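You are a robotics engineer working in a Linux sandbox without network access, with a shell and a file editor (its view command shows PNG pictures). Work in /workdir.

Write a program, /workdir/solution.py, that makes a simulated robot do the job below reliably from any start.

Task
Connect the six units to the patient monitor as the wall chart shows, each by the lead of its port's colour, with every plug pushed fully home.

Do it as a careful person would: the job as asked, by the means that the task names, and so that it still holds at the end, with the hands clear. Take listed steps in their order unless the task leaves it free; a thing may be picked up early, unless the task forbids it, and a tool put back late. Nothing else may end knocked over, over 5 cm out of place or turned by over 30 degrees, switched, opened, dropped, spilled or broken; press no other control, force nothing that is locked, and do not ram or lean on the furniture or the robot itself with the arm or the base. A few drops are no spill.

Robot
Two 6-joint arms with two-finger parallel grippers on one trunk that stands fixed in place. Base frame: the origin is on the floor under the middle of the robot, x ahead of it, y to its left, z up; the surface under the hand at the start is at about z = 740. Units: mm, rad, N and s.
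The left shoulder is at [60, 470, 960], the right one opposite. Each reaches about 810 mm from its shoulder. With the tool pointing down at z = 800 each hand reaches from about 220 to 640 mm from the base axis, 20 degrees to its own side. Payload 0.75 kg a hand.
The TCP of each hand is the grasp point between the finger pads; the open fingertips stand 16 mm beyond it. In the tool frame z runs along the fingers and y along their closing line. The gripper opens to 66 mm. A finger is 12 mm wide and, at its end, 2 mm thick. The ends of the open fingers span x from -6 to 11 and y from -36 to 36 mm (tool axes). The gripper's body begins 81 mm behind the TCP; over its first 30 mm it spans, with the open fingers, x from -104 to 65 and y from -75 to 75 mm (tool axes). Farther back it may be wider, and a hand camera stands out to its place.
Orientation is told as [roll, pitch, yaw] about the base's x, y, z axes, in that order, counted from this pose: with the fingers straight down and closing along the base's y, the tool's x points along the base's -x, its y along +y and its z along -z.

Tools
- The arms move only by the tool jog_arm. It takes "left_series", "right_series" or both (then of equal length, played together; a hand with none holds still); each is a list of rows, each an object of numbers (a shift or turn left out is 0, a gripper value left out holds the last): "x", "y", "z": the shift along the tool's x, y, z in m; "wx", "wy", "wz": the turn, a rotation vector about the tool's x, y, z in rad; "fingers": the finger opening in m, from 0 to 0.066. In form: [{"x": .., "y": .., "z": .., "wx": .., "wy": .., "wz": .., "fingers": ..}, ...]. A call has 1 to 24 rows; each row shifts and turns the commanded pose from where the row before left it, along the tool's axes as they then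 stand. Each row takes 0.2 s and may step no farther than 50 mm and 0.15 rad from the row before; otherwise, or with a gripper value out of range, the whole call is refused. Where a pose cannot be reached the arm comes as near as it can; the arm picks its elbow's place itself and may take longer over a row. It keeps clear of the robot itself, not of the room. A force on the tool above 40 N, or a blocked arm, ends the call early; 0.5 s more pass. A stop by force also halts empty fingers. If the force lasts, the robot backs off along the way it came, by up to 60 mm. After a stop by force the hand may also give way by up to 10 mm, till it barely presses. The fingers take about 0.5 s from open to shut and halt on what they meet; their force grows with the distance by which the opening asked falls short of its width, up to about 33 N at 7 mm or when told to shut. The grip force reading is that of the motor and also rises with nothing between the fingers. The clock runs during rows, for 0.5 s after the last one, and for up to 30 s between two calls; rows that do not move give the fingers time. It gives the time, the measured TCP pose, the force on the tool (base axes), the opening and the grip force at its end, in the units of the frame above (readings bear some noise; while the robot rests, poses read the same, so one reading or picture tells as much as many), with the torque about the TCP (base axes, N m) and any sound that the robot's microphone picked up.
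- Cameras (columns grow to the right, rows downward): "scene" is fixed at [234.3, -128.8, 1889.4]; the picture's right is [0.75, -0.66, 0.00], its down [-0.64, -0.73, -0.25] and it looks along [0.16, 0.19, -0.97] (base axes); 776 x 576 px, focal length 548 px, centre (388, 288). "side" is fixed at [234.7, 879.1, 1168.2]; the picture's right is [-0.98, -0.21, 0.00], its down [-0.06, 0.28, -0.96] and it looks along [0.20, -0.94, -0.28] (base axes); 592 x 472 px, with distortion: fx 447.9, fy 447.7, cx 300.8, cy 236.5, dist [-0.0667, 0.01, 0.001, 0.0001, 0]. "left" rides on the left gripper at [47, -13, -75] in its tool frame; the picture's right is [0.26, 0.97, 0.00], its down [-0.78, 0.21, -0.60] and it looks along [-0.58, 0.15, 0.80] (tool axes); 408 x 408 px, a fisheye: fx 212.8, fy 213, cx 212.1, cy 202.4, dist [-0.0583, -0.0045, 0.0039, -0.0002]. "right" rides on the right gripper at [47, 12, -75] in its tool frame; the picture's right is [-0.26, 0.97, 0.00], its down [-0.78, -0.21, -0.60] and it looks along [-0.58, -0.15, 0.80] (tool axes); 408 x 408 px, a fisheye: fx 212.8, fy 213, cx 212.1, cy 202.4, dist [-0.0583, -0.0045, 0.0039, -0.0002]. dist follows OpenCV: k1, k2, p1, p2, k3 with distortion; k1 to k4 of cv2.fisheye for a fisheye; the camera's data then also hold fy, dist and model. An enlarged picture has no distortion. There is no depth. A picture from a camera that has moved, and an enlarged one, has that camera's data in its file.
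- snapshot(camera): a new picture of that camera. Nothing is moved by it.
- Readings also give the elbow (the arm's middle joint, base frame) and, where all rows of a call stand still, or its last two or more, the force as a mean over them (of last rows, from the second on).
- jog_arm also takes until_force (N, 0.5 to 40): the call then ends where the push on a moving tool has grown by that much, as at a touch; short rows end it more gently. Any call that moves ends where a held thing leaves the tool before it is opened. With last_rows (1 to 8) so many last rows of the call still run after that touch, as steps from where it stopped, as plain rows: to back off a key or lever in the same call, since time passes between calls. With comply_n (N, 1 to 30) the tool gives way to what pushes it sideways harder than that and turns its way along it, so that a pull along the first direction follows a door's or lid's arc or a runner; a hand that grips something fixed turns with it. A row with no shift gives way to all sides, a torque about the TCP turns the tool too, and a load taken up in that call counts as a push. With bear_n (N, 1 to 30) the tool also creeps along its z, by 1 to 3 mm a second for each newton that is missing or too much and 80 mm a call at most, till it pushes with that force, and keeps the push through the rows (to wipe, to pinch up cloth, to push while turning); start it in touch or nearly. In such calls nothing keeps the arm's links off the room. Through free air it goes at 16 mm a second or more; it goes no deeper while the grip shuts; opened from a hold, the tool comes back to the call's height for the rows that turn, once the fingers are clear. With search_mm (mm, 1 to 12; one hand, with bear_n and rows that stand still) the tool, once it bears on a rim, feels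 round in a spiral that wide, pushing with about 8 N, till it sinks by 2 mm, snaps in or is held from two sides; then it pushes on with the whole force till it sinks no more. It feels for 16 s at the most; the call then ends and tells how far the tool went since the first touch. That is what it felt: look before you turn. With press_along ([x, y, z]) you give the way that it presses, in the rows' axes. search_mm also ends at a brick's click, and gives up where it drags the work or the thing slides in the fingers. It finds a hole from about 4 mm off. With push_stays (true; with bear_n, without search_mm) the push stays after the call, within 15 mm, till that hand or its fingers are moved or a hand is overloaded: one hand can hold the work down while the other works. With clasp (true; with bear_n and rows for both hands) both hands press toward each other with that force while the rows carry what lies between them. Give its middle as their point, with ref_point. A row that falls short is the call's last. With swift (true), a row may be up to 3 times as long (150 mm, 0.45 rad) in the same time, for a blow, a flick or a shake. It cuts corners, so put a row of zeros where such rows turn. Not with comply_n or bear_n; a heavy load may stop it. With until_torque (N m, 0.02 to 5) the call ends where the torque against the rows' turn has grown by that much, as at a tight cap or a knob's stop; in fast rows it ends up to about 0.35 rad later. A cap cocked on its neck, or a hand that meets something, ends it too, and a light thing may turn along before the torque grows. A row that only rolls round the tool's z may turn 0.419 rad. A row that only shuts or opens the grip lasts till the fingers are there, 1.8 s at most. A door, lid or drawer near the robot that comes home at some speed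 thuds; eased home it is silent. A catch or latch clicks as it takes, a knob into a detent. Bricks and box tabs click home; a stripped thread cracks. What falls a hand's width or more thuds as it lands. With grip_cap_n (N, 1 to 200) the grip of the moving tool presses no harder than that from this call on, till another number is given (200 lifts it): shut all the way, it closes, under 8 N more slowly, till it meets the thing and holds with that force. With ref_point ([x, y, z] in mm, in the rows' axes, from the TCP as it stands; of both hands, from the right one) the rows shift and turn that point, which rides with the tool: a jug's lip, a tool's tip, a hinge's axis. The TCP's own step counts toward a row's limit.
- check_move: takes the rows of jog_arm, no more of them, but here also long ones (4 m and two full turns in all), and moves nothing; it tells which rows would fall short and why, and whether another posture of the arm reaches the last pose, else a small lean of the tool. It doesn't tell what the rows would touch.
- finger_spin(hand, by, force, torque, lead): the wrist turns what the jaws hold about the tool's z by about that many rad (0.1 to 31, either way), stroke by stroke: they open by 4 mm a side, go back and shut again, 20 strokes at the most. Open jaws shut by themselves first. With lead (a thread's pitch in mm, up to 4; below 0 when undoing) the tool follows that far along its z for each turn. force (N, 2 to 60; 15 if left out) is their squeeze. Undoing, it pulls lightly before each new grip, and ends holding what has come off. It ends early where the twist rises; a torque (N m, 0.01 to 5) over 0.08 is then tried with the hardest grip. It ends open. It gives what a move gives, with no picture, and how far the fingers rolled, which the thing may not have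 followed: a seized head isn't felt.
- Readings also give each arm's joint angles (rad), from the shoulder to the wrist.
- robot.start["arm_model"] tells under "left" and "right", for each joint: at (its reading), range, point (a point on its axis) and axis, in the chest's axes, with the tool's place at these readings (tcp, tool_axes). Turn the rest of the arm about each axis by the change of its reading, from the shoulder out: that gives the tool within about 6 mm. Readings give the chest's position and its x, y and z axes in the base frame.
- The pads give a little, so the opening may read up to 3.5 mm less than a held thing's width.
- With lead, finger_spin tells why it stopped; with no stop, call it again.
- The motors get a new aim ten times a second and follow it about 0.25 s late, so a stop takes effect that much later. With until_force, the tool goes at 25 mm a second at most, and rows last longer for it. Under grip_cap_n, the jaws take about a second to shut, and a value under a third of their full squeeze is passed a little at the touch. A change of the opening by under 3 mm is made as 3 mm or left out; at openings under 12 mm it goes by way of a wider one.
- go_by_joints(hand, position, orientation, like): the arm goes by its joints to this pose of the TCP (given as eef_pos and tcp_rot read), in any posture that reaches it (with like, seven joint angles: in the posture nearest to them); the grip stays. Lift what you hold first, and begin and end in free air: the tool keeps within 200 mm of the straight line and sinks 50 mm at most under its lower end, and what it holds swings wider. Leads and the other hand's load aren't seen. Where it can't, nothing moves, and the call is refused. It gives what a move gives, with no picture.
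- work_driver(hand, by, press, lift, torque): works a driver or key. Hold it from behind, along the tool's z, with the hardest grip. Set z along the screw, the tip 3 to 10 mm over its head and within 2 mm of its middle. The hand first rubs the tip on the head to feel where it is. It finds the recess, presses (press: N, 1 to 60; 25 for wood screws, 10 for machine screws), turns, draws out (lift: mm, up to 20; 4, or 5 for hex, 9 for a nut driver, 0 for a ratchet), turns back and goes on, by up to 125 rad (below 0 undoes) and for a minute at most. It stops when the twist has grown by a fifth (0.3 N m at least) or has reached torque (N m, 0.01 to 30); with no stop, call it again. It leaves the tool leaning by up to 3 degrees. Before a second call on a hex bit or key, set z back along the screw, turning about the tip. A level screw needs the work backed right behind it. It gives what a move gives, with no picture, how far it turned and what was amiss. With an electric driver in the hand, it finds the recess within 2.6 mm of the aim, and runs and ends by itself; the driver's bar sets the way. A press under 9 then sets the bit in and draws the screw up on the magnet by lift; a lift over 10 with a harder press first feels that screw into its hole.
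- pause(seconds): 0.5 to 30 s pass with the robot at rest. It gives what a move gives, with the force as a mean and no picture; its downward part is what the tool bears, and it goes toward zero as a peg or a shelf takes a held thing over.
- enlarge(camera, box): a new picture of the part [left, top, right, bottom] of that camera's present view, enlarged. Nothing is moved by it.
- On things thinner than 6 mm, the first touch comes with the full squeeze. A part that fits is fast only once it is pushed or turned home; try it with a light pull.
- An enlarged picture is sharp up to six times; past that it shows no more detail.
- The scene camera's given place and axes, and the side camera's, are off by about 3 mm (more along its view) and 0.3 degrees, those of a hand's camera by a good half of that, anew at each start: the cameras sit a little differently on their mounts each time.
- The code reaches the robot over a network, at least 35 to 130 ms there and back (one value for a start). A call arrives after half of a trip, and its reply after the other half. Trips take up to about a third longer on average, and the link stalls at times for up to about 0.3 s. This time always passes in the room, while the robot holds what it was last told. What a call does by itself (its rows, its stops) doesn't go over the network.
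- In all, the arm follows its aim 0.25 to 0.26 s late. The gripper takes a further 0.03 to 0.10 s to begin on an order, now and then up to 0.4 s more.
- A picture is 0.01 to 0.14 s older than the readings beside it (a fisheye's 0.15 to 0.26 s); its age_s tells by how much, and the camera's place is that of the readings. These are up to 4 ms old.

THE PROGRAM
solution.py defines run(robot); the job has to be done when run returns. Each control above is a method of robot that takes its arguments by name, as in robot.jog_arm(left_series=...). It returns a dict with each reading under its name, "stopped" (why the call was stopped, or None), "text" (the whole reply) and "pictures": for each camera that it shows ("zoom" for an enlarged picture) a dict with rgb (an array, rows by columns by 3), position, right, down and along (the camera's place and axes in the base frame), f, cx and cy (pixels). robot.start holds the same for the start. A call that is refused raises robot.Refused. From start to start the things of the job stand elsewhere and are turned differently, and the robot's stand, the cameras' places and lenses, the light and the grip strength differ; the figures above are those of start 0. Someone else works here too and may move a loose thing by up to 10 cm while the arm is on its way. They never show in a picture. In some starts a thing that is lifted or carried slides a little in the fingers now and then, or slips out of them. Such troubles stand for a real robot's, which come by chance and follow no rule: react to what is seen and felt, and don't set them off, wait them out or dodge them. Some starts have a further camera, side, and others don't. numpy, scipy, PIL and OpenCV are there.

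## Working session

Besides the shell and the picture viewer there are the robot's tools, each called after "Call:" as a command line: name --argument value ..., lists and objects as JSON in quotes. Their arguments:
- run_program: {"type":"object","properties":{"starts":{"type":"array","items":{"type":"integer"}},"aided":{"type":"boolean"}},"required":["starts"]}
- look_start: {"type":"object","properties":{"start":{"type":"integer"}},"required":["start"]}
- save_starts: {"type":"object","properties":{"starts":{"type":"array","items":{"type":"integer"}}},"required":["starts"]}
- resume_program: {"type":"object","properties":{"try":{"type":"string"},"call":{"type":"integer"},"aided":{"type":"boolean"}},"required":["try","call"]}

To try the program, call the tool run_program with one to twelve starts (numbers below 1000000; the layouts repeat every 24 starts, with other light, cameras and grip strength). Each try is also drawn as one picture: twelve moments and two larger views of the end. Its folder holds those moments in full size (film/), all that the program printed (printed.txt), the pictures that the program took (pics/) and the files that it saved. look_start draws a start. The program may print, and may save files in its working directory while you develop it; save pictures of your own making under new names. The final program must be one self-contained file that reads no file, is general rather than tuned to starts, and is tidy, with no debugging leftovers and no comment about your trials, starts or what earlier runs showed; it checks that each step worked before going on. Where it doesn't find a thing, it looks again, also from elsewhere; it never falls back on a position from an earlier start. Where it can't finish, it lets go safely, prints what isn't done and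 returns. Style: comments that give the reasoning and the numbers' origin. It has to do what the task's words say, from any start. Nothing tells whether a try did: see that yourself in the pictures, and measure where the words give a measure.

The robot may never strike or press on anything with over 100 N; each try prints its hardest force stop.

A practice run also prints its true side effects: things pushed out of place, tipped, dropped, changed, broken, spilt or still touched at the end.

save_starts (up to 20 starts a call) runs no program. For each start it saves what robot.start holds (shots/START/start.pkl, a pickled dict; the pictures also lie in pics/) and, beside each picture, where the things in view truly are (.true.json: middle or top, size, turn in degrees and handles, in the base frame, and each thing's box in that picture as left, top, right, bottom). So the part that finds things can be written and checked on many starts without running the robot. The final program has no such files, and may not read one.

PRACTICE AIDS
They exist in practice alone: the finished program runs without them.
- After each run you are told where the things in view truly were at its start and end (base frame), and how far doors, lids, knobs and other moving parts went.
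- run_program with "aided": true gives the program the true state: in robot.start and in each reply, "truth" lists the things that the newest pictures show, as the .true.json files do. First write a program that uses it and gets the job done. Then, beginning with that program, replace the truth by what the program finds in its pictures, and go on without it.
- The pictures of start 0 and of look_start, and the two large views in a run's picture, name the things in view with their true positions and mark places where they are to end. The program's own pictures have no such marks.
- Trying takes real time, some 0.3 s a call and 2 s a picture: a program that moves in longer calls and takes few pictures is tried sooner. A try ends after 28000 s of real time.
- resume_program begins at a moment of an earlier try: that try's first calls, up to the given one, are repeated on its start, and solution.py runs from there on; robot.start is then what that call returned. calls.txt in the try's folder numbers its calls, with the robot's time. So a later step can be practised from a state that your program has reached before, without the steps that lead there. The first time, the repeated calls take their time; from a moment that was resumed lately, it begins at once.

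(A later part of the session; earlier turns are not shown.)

View /workdir/v/a.png

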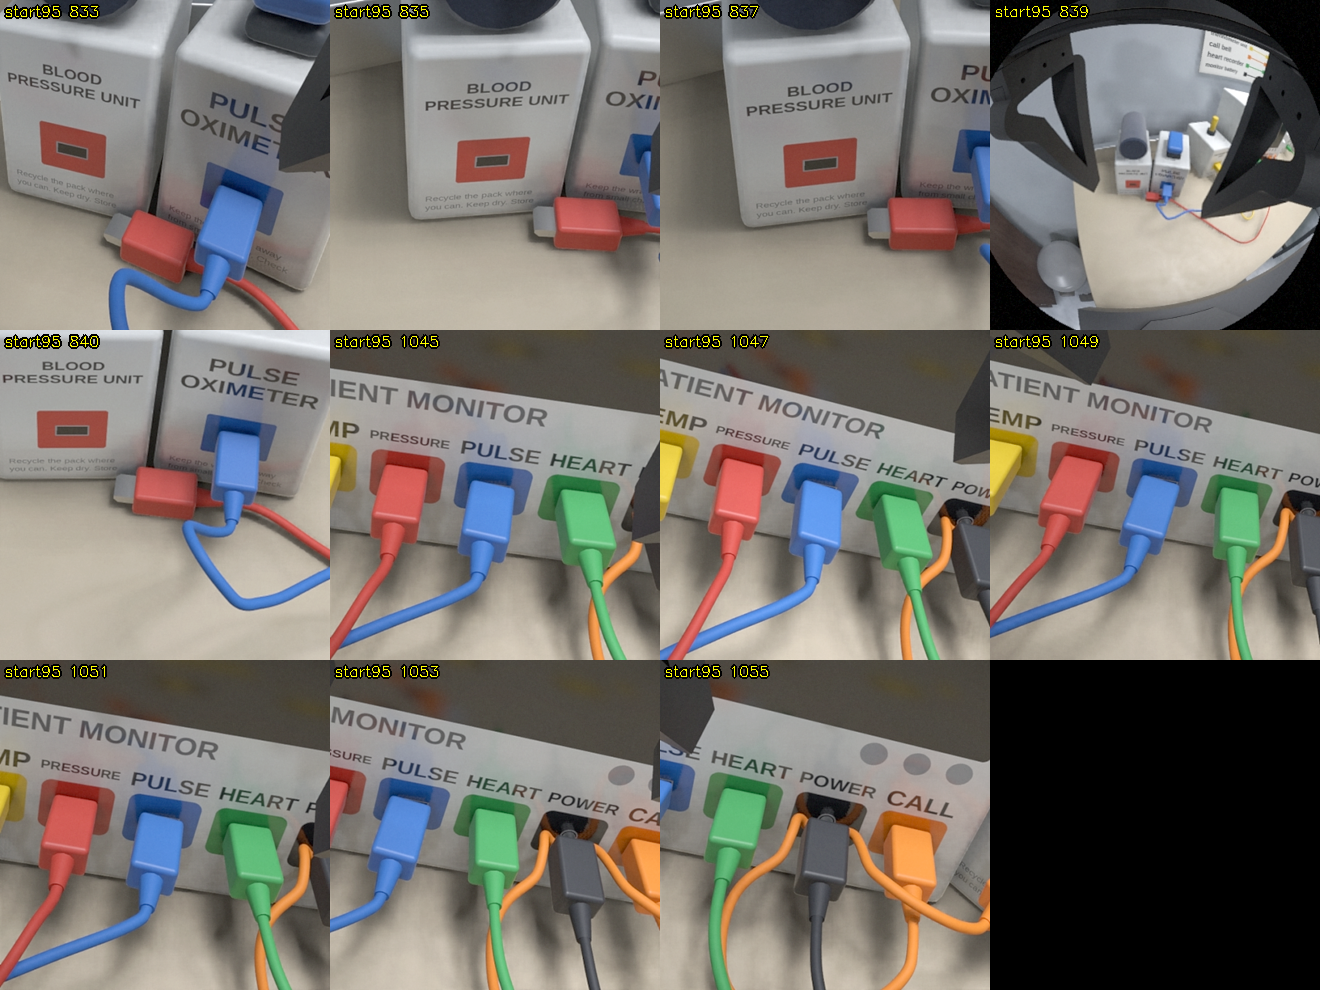

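```bash
cd /workdir && ls && wc -l src/*.py
```

```text
an.py
an2.py
an3.py
arm.py
ba.py
base.py
build.py
dbg.py
e.py
ed.py
ev.sh
exp
expbase.py
g1.py
lay.py
mont.py
near.py
ns.sh
nt.sh
old
pics
plan_view.py
plot.py
pv.py
rec.py
replay.py
runs
shots
show.py
solution.py
src
src_030
src_033
src_036
src_039
src_040
src_041
start0
strip.py
surveys.py
sv.py
t1.py
t10.py
t11.py
t12.py
t13.py
t14.py
t15.py
t16.py
t17.py
t18.py
t19.py
t2.py
t20.py
t21.py
t22.py
t23.py
t24.py
t25.py
t26.py
t27.py
t28.py
t29.py
t3.py
t30.py
t31.py
t32.py
t33.py
t34.py
t35.py
t36.py
t37.py
t38.py
t39.py
t4.py
t40.py
t41.py
t42.py
t43.py
t44.py
t45.py
t5.py
t6.py
t7.py
t8.py
t9.py
tr.py
v
vis.py
   187 src/m1_geom.py
   466 src/m2_vision.py
   237 src/m3_arm.py
   141 src/m4_room.py
   278 src/m5_scene.py
   416 src/m6_ways.py
   519 src/m7_job.py
  2244 total
```

```bash
cd /workdir && cat src/m7_job.py | sed -n 1,420p
```

```text
from m6_ways import *

# ---------------------------------------------------------------- the job
USUAL_ORDER = 'orange', 'yellow', 'blue', 'red', 'black', 'green'  # on each side, from the units towards the robot
AIMS = ((0, 0), (0, 0), (0, 1.5), (0, -1.5))  # mm off the port's middle, try by try
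# A tip that has found its hole slides in by 4 mm before its catch resists; the green one by 8, a jack by 12.
FOUND = {'yellow': 6., 'red': 2., 'blue': 2., 'green': 4., 'black': 2., 'orange': 6.}


class Askew(Trouble):
    """The plug sits in the fingers so that it cannot go on."""


def fuse(T, cov, fit):
    """The belief (T, cov) after a fit that started from it."""
    info, pull = fit.evidence()
    cov = np.linalg.inv(np.linalg.inv(cov) + info)
    return nudge(T, cov @ (pull + info @ offset(T, fit.pose))), cov


def close(A, B, shift, angle):
    d = offset(A, B)
    return norm(d[:3]) < shift and norm(d[3:]) < angle


def between_pads(held):
    """The pads centre a plug and turn it along themselves."""
    axis = held[:3, 0]
    return frame(turn(np.cross(axis, unit(axis * [1, 0, 1]))) @ held[:3, :3], held[:3, 3] * [1, 0, 1])


def crowded(view, plug):
    """Whether something lies where the fingertips shut on a plug: things have sharp edges, shadows have not."""
    P = apply(level(plug), lattice(np.r_[-9:8], np.r_[-21:-11, 12:22], [-4]).reshape(17, 2, 10, 3))
    light = np.log(view.sample(view.project(P), cv2.blur(view.rgb, (3, 3))) + 15)
    steps = np.hypot(light[2:, :, 1:-1] - light[:-2, :, 1:-1], light[1:-1, :, 2:] - light[1:-1, :, :-2]).max(-1)
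    steps *= crosses_box(apply(inv(plug), view.eye), apply(inv(plug), P[1:-1, :, 1:-1]), [0, 0, 0], BODY + 2) > 1
    note('beside', np.sort(steps.ravel())[-10].round(2))  # DEV
    return (steps > .5).sum() >= 10


class Job(Leads):
    def __init__(self, robot):
        super().__init__(robot)
        self.task = None    # (colour, device) of the plug in hand
        self.target = None  # the pose of the plug that is being gone for
        self.proud = set()  # plugs that are in, but stand off their plates
        self.strayed = {}   # for each lead, whether it lay far from its own side when its turn came
        self.tugs = collections.Counter()

    def insist(self, step, *arguments):
        return any(self.attempt(step, *arguments) for _ in range(3))

    def prepare(self):
        """Whether both arms could be calibrated on the monitor; the units are then looked for."""
        for arm in self.arms:
            self.insist(arm.command, PARK)
        if not all(self.insist(self.calibrate, arm) for arm in self.arms):
            return False
        for side in (-1, 1, -1, 1):
            self.attempt(self.find_units, side)
        self.colours = [colour for colour in COLOURS if colour in self.devices]
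        save(self)  # DEV
        return True

    def back_up_devices(self):
        """Of the units on one side, those that stand farthest out go first, as they are in the way of the others."""
        for _ in range(2):
            if self.attempt(self.back_up_monitor):
                break
            self.attempt(self.find_device, 'blue', 'monitor')
        self.backed = self.devices['monitor']
        for colour in sorted(self.colours, key=lambda colour: (self.devices[colour][1, 3] * self.busy.side < 0,
                                                               -self.slack(colour))):
            note('slack', colour, '%.0f' % self.slack(colour))  # DEV
            if self.slack(colour) > 8:
                self.attempt(self.back_up, colour)

    def find_leads(self):
        fits = {colour: [] for colour in COLOURS}
        for y in self.busy.side * np.array([440, 240, 0, -240, -440]):
            self.overlook(y)
            for colour in COLOURS:
                self.spot_plugs(colour, fits[colour])
        if self.runs_into_unit('black'):
            self.draped.add('black')

    def draw_off(self, colour):
        """A loop that lies on top of a unit hangs across its port, and would catch on its corner."""
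        save(self)  # DEV
        self.locate(colour)
        plug, way = self.way_off(colour)
        note('ROUND', colour, 'off', eul(plug).round(), way.arm.hand, np.round(way.grip), eul(way.spot)[[0, 1, 5]].round())  # DEV
        self.task = colour, 'monitor'
        self.grasp(colour, self.hover(colour, plug, way), way)
        self.deliver(*self.task, way)
        self.attempt(self.locate, colour)

    def sort_leads(self):
        """Puts the leads in the order that disturbs the others least: a lead drags the plugs that lie in its loop, and
        its cable comes to hang over those that lie between it and its ports. One that was drawn off a unit lies on top.

        Else the short leads go first, as they end up inside the arcs of the long ones; then the side whose arm is
        farther from the monitor, as its plugs may have to be laid out for the other arm.
        """
        def within(corners, other):
            return sum(ramp(depth_in(corners, T), -25, 0) for T in self.loose[other]) if corners else 0

        harm, far_side = {}, -np.sign(apply(self.bench, [-155, 0, 0])[1])
        for colour, other in itertools.permutations(self.colours, 2):
            length = 150 if colour in SHORT else 250  # of the lead, laid double
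            loop = [apply(T, [x, 0, 0]) for T in self.loose[colour] for x in (0, -length)]
            below = other in self.draped and colour not in SHORT and self.side(colour) == self.side(other)
            harm[colour, other] = within(loop + self.arc(colour), other) + within(loop, other) + 1.5 * below
        note('harm', {a[:3] + '>' + b[:3]: round(float(h), 1) for (a, b), h in harm.items() if h})  # DEV
        usual = sorted(self.colours, key=lambda c: (c not in SHORT and self.side(c) != far_side, USUAL_ORDER.index(c)))
        self.colours = min(itertools.permutations(usual),
                           key=lambda order: round(sum(harm[pair] for pair in itertools.combinations(order, 2)), 1))
        note('ORDER', self.colours)  # DEV

    def hover(self, colour, plug, way):
        """Goes over a plug and gives its pose as seen from there; a look from straight above cannot tell its roll."""
        self.travel(way.arm, way.q, opening=way.grip.opening(plug))
        fit = fit_loose(way.arm.view(plug[:3, 3], 40), colour, plug, self.behind_seats)
        note('standoff', fit.hits, '%.2f' % fit.share, eul(inv(plug) @ fit.pose).round(1), eul(fit.pose).round())  # DEV
        if fit.share < .5 or fit.hits < 45:
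            raise Trouble(f'the {colour} plug is no longer where it was')
        return fit

    def grasp(self, colour, fit, way):
        arm, grip = way.arm, way.grip
        plug, cov = fuse(fit.pose, spread(3, 3, 2, .1, .1, .1), fit)
        if crowded(fit.view, plug):
            grip = grip._replace(clear=max(grip.clear, OVER_CABLE))
        arm.glide(shifted(grip.pose(plug, self.table), 14 * grip.leaning(plug)[:3, 2]), rest=2, fingers=grip.opening(plug))
        fit = Fit(arm.view(plug[:3, 3], 26), plug, cov + spread(.7, .7, .7, .015, .015, .015), plug_model(colour))
        note('near', fit.hits, '%.2f' % fit.share, eul(inv(plug) @ fit.pose).round(1), eul(fit.pose).round(1))  # DEV
        self.shut_on(arm, colour, fit.pose if fit.share > .5 else plug, grip)
        self.loose[colour] = [T for T in self.loose[colour] if norm((T - plug)[:3, 3]) > 15]

    def reach_down(self, arm, tool):
        """Friction can take the hand 5 mm astray, so that a finger lands on the plug; it is then set down anew."""
        for _ in range(3):
            arm.creep(tool)
            short = arm.pose[2, 3] - tool[2, 3]
            if short < 5.5:
                return close(arm.pose, tool, 1.3, .03) or arm.creep(tool)
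            arm.relax()
            arm.creep(raised(tool, short + 4))
        raise Trouble('something lies under the fingers')

    def shut_on(self, arm, colour, plug, grip):
        """The pads give by 1 to 1.4 mm; less means that a cable is pinched too, and the plug is taken higher up. A body
        that is taken over its corners may roll onto its faces."""
        self.reach_down(arm, grip.pose(plug, self.table))
        held = between_pads(inv(arm.pose) @ plug)
        arm.grip(0)
        note('shut', arm.opening, 'of %.1f' % grip.width, grip.clear)  # DEV
        if arm.opening > grip.width - .85 and grip.clear < OVER_CABLE:
            arm.grip(grip.width + 5)
            return self.shut_on(arm, colour, plug, grip._replace(clear=OVER_CABLE))
        if not (11.5 if grip.across else 15.5) < arm.opening < grip.width:
            raise Trouble(f'the fingers shut on {arm.opening:.0f} mm, not on the {colour} plug alone')
        arm.held = held

    def inspect(self, arm, colour):
        """Sees how the plug now sits in the fingers; gives whether that is much as it was."""
        view, before = arm.view(apply(arm.pose, arm.held[:3, 3]), 28), arm.held
        rolls = [0] if close(before, squared(before, 0), 1, .06) else np.radians([0, -12, 12, -24, 24, -36, 36])
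        fit = max((fit_held(view, colour, rolled(before, roll)) for roll in rolls), key=lambda fit: fit.share)
        note('in hand', fit.hits, '%.2f' % fit.share, eul(inv(arm.held) @ inv(view.tool) @ fit.pose).round(1), arm.opening)  # DEV
        if arm.opening < 11 or fit.share < .6:
            raise Trouble(f'the {colour} plug is not seen in the fingers')
        arm.held = inv(view.tool) @ fit.pose
        return close(before, arm.held, 3, .05)

    def carry(self, arm, colour, options):
        """Takes the first of the options for carry_path that is free, and gives the last pose of it. The plug never
        sits quite as planned, so the way may come 3 mm closer to things than the plan did."""
        for option, leeway in itertools.product(options, (0, 3)):
            path = self.carry_path(arm, colour, arm.q, *option, leeway)
            if path:
                arm.swing(path, stride=30, rest=3)
                return option[2][-1]
        raise Askew(f'no free way for the {colour} plug')

    def let_go(self, arm):
        arm.relax()
        arm.grip(max(RELEASE_OPENING, min(arm.opening + 6, 40)))
        arm.held = None
        ways_out = [raised(along(arm.pose, 0, 0, -back), up) for back, up in ((25, 25), (45, 0), (0, 40))]
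        free = self.free(arm, 0, [arm.q])
        arm.glide(max(ways_out, key=lambda T: bool(path := arm.follow(arm.q, [T])) and free(np.array(path)).all()), rest=2)

    def set_down(self, colour, name, way):
        """Sets a held plug on the way's spot. There it is let go, or the hand pivots on it: in a grip of 3 N it cannot
        spring away, yet the table keeps it level. If it has tipped up all the same, the hand would meet the monitor, so
        the fingers open just enough for it to drop flat."""
        arm = way.arm
        held, goal, onward = self.landing(arm.held, way.spot)
        arm.glide(self.carry(arm, colour, [(held, goal, onward)]) @ inv(held), rest=2)
        if not way.then:
            self.loose[colour].append(way.spot)
            return self.let_go(arm)
        plug = upright([*(arm.pose @ held)[:2, 3], self.table + BODY[2]], yaw_of(arm.pose @ held))
        tool = way.then.pose(plug, self.table)
        tool = shifted(tool, plug[:3, 0] * (apply(arm.pose - tool, PAD) @ plug[:3, 0]))
        arm.grip(0, 3)
        arm.glide(raised(tool, 2))
        self.reach_down(arm, tool)
        arm.held = between_pads(inv(arm.pose) @ plug)
        note('pivoted', arm.opening, arm.reply[arm.hand + '_gripper_force'], eul(inv(tool) @ arm.pose).round(1))  # DEV
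        arm.grip(0)
        self.inspect(arm, colour)
        if name == 'monitor' and (arm.pose @ arm.held)[2, 0] > .06:
            note('RESEAT')  # DEV
            arm.grip(way.then.width + 4)
            self.shut_on(arm, colour, plug, way.then)

    def tug(self, colour):
        """Draws a plug that cannot be found or grasped onto the open table by its cable. One that is not seen at all
        is taken to lie beyond the stretch of cable that is farthest from the other end."""
        self.tugs[colour] += 1
        ends = self.seats(colour) + self.loose[colour] or [self.port(colour, colour)]
        plug = self.target
        strands = self.strands(colour, (ends[-1] if plug is None else plug)[:3, 3])
        if plug is None and strands:
            last = max(strands, key=lambda T: norm((T - ends[0])[:3, 3]) - T[0, 3])
            plug = shifted(last, 50 * unit((last - ends[0])[:3, 3] * [1, 1, 0]))
        strand, way = self.way_by_cable(colour, self.floor() if plug is None else plug, strands)
        note('TUG', colour, eul(plug).round(), eul(strand).round(), way.arm.hand, np.round(way.grip), eul(way.spot).round())  # DEV
        arm, move = way.arm, (way.spot - strand)[:3, 3]
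        self.travel(arm, way.q, opening=22)
        for height in (20, 8):
            middle = raised(strand, 2.5 - BODY[2])[:3, 3]
            seen = [apply(inv(strand), T[:3, 3]) for T in find_shapes(arm.view(middle, 35), CABLE_SHAPE, colour, middle, 40, self.hidden)
                    if abs(T[:3, 0] @ strand[:3, 0]) > .8]
            if seen:
                strand = along(strand, 0, min(seen, key=norm)[1])
            elif height == 20:
                raise Trouble(f'the {colour} cable is no longer where it was')
            arm.glide(raised(way.grip.pose(strand, self.table), height), rest=2)
        self.reach_down(arm, raised(way.grip.pose(strand, self.table), -1.5))
        arm.grip(0)
        note('cable', arm.opening)  # DEV
        held, goal, onward = self.landing(inv(arm.pose) @ strand, shifted(strand, move))
        arm.glide(raised(arm.pose, LIFT))
        arm.glide(raised(self.carry(arm, colour, [(held, goal, onward)]) @ inv(held), 6), rest=2)
        self.let_go(arm)

    def sight_port(self, arm, colour, name):
        def covered(view, P):
            T = inv(view.tool @ arm.held)
            return self.behind_seats(view, P) | (crosses_box(apply(T, view.eye), apply(T, P), [0, 0, 0], BODY + 1) < 1)
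        for side, up in ((0, 0), (18, 10), (0, 25), (-36, 0)):  # plug, finger or cable may hide the plate
            if side or up:
                arm.glide(raised(along(arm.pose, 0, arm.side * side), up), rest=3)
            view = arm.view(self.port(colour, name)[:3, 3], 60 if name == 'monitor' else 40)
            if self.sight(view, colour, name, 30, covered):
                return
        raise Trouble(f'the {colour} port of the {label(name)} was not seen')

    def press(self, push, colour, name):
        """Pushes a plug in, harder whenever it stalls, until it snaps, the device slides aside or the hand is about to
        touch the monitor. Gives whether its tip found the hole."""
        # A unit that stands askew bears on the rail by one corner; a push towards that corner does not turn it.
        skew = wrap(yaw_of(push.line) - yaw_of(self.bench)) * (name != 'monitor')
        slant = -HALF_WIDTH / DEPTH * np.sign(skew) * ramp(abs(skew), .02, .06)
        note('skew %.1f' % np.degrees(skew))  # DEV
        arm, force, length = push.arm, 2, 4
        monitor = [box(self.devices['monitor'], *MONITOR, 0)]
        while force < 36 and push.tip[0] < 100 and clearance(arm, arm.q, monitor, arm.opening)[0] > .5:
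            try:  # the lead for the next step presses too, and the robot stops at a reading of 40 N
                made = push.step(length if norm(arm.force) < 28 else .5, force, slant)
            except Trouble:
                break
            if arm.snapped or norm(arm.force) > 37:
                break
            if made < 1.2 and force > 2 and push.tip[0] < FOUND[colour] + (force > 15):
                return False
            if abs(push.tip[1]) > 6 and push.tip[0] > FOUND[colour] + 2:
                break
            force, length = (force + (5 if force < 15 else 3), 1.5) if made < 1.5 else (force, 4 if force < 12 else 1.5)
        return True

    def leave(self, push, colour, name):
        """Lets go of a plug in its port; a tip that went deeper than it is long has slid the device."""
        self.devices[name] = along(self.devices[name], max(0, push.tip[0] - TIP[colour] - 1.5))
        self.home.add((colour, name))
        (self.proud.discard if push.arm.snapped else self.proud.add)((colour, name))
        self.let_go(push.arm)

    def plug_in(self, arm, colour, name):
        for aim in AIMS:
            for _ in range(3):
                seat = self.carry(arm, colour, self.approaches(arm, arm.held, colour, name))
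                if self.inspect(arm, colour):
                    break
            else:
                raise Askew(f'the {colour} plug keeps slipping')
            self.sight_port(arm, colour, name)
            save(self)  # DEV
            nose = along(for_port(colour, arm.held), BODY[0] + TIP[colour])
            push = Push(arm, nose, rolled(along(self.port(colour, name), 0, *aim), roll_of(seat)))
            push.line_up((GAP, 19, 14, 10, 6, 2))
            entered = self.press(push, colour, name)
            note('HOME' if arm.snapped else 'STUCK' if entered else 'MISSED', colour, name, push.tip.round(1), 'roll %.0f' % np.degrees(roll_of(seat)))  # DEV
            if entered:  # pulling back now would drag the device along
                self.leave(push, colour, name)
                return arm.snapped or self.check(colour, name)
            arm.view(apply(arm.pose, arm.held[:3, 3]), 40)  # DEV
            push.withdraw(GAP)
        raise Trouble(f'the {colour} plug did not go into the {label(name)}')

    def check(self, colour, name):
        """Looks whether a plug sits against its plate. One that has not snapped in, or stands off in two looks, is
        pushed again; one whose colour is missing in two looks is no longer counted."""
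        key, gone, off, pushes = (colour, name), 0, 0, 0
        for look in range(7):
            view = self.find_device(colour, name, (0, 60, -60)[look % 3])
            seat = along(self.port(colour, name), -BODY[0])
            fit = fit_seated(view, colour, seat)
            gap = -offset(seat, fit.pose)[0]
            body = view.cover(apply(fit.pose, lattice((-12, -9, -6, -3), (-5, 0, 5), [0])), colour, .75).mean()
            note('CHECK', colour, name, fit.hits, '%.2f' % fit.share, eul(inv(seat) @ fit.pose).round(1), '%.2f' % body)  # DEV
            if fit.share < .55:
                gone += body < .3
                if gone == 2:
                    return self.home.discard(key)
            elif gap < 1.4 and (pushes or key not in self.proud):
                return self.proud.discard(key)
            elif pushes == 2:
                return
            elif (off := off + 1) > 1 or key in self.proud:
                self.proud.add(key)
                self.push_again(colour, name, fit, pushes)
                off, pushes = 0, pushes + 1

    def push_again(self, colour, name, fit, second):
        """The arm whose shoulder is nearer the port's axis pushes straighter, so it has the first try. A hand that
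        cannot lean with a rolled plug takes it over its corners."""
        self.task, roll = (colour, name), np.degrees(roll_of(fit.pose))
        square = min((0, 90, -90), key=lambda across: abs(roll + across)) if colour in ROUND else 0
        grips = [Grip(tilt, False, square - share * (roll + square), OVER_CABLE)
                 for share in (0, .5, 1) for tilt in (45, 52)]
        arms = sorted(self.arms, key=lambda arm: abs(apply(inv(level(fit.pose)), SHOULDER[arm.hand])[1]), reverse=second)
        ways = [way for arm in arms for way, _ in self.grasps(fit.pose, grips, [arm])]
        if not ways:
            raise Trouble(f'the {colour} plug in the {label(name)} cannot be reached')
        arm, grip = ways[0].arm, ways[0].grip
        self.travel(arm, ways[0].q, opening=grip.opening(fit.pose))
        plug = Fit(arm.view(fit.pose[:3, 3], 35), fit.pose, spread(1.5, 1.5, 1.5, .05, .01, .01), plug_model(colour, True)).pose
        arm.glide(shifted(grip.pose(plug, self.table), 12 * grip.leaning(plug)[:3, 2]), rest=2)
        self.shut_on(arm, colour, plug, grip)
        nose = along(arm.held, BODY[0] + TIP[colour])
        tip = arm.pose @ nose
        push = Push(arm, nose, along(tip, -offset(self.port(colour, name), tip)[0]))
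        self.press(push, colour, name)
        note('AGAIN', 'home' if arm.snapped else 'stuck')  # DEV
        self.leave(push, colour, name)

    def pairs(self, colour, plugs):
        """(plug, device) in the order to be tried. A lead lies as a U and ends as one, so the left plug belongs in
        the left port. The monitor comes first, unless the lead has strayed: either way the other plug then trails on
        the side of its own port, and the two strands never cross. A long lead keeps to that order even with the wrong
        plug, or its other plug would end up under its own cable."""
        outward = np.mean([self.outward(colour, T) for T in plugs])
        strayed = self.strayed.setdefault(colour, outward < (20 if colour in SHORT else 190))
        names = [name for name in ('monitor', colour)[::-1 if strayed else 1] if (colour, name) not in self.home]
        if len(plugs) == 2:
            a, b = plugs
            lies_as_u = norm((a - b)[:3, 3]) < 100 and a[:3, 0] @ b[:3, 0] > 0
            a_is_left = np.cross((a + b)[:3, 0], (a - b)[:3, 3])[2] > 0 if lies_as_u else a[1, 3] > b[1, 3]
            plugs = [a, b] if a_is_left == (self.devices[names[0]][1, 3] > self.devices[names[1]][1, 3]) else [b, a]
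        return list(zip(2 * plugs, names) if colour in SHORT else zip(plugs, 2 * names[:1]))

    def way_down(self, arm, colour, name, pivot):
        arguments = colour, arm.pose @ arm.held, name, [(Way(arm, None, None), arm.held, arm.q)]
        return pivot and self.way_by_pivot(*arguments) or self.way_by_release(*arguments)

    def lift(self, arm, colour, name, spot=None):
        """Lifts a plug over the cables that hang from the ports; less, if none is in its way and it is either bound
        for a spot on the table or the first of a short lead."""
        line = np.linspace(arm.pose, self.port(colour, name) if spot is None else spot, 30)
        crosses = any(depth_in(arc, T) > -10 for arc in self.arcs() for T in line)
        low = spot is not None or colour in SHORT and not self.seats(colour)
        arm.glide(raised(arm.pose, LIFT if low and not crosses else PORT_HEIGHT + 5))

    def deliver(self, colour, name, way):
        """Takes a plug that has just been grasped along its way. One that the cable twists in the fingers is set down
        and gripped anew."""
        arm = way.arm
        self.lift(arm, colour, name, way.spot)
        for _ in range(3):
            try:
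                if way.spot is not None:
                    self.set_down(colour, name, way)
                    if not way.then:
                        return
                    self.lift(arm, colour, name)
                return self.plug_in(arm, colour, name)
            except Askew:
                way = self.way_down(arm, colour, name, apply(inv(arm.held), PAD)[0] < 4)  # pivoting mends no slide
                note('ASKEW', way and eul(way.spot).round())  # DEV
                if not way:
                    break
        raise Trouble(f'the {colour} plug sits askew in the fingers')

    def connect(self, colour):
        """Takes one of a lead's plugs to its port; or, where it cannot go there as it lies, to a better spot."""
        self.target = None
        if not self.attempt(self.settle, colour, colour) and (colour, colour) not in self.home:
            raise Trouble(f'the {colour} unit is not ready for its plug')
        pairs = self.pairs(colour, self.locate(colour))
        self.target = pairs[0][0]
        if self.under_cables(self.target[:3, 3], 15) and self.tugs[colour] < 2:  # the hand would lift that cable too
            return self.tug(colour)
        # A long lead that has strayed was dragged by its loop, and may still be hooked round another. Taking one plug
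        # 440 mm out draws the other through.
        hooked = self.strayed[colour] and colour not in SHORT and not self.seats(colour)
```

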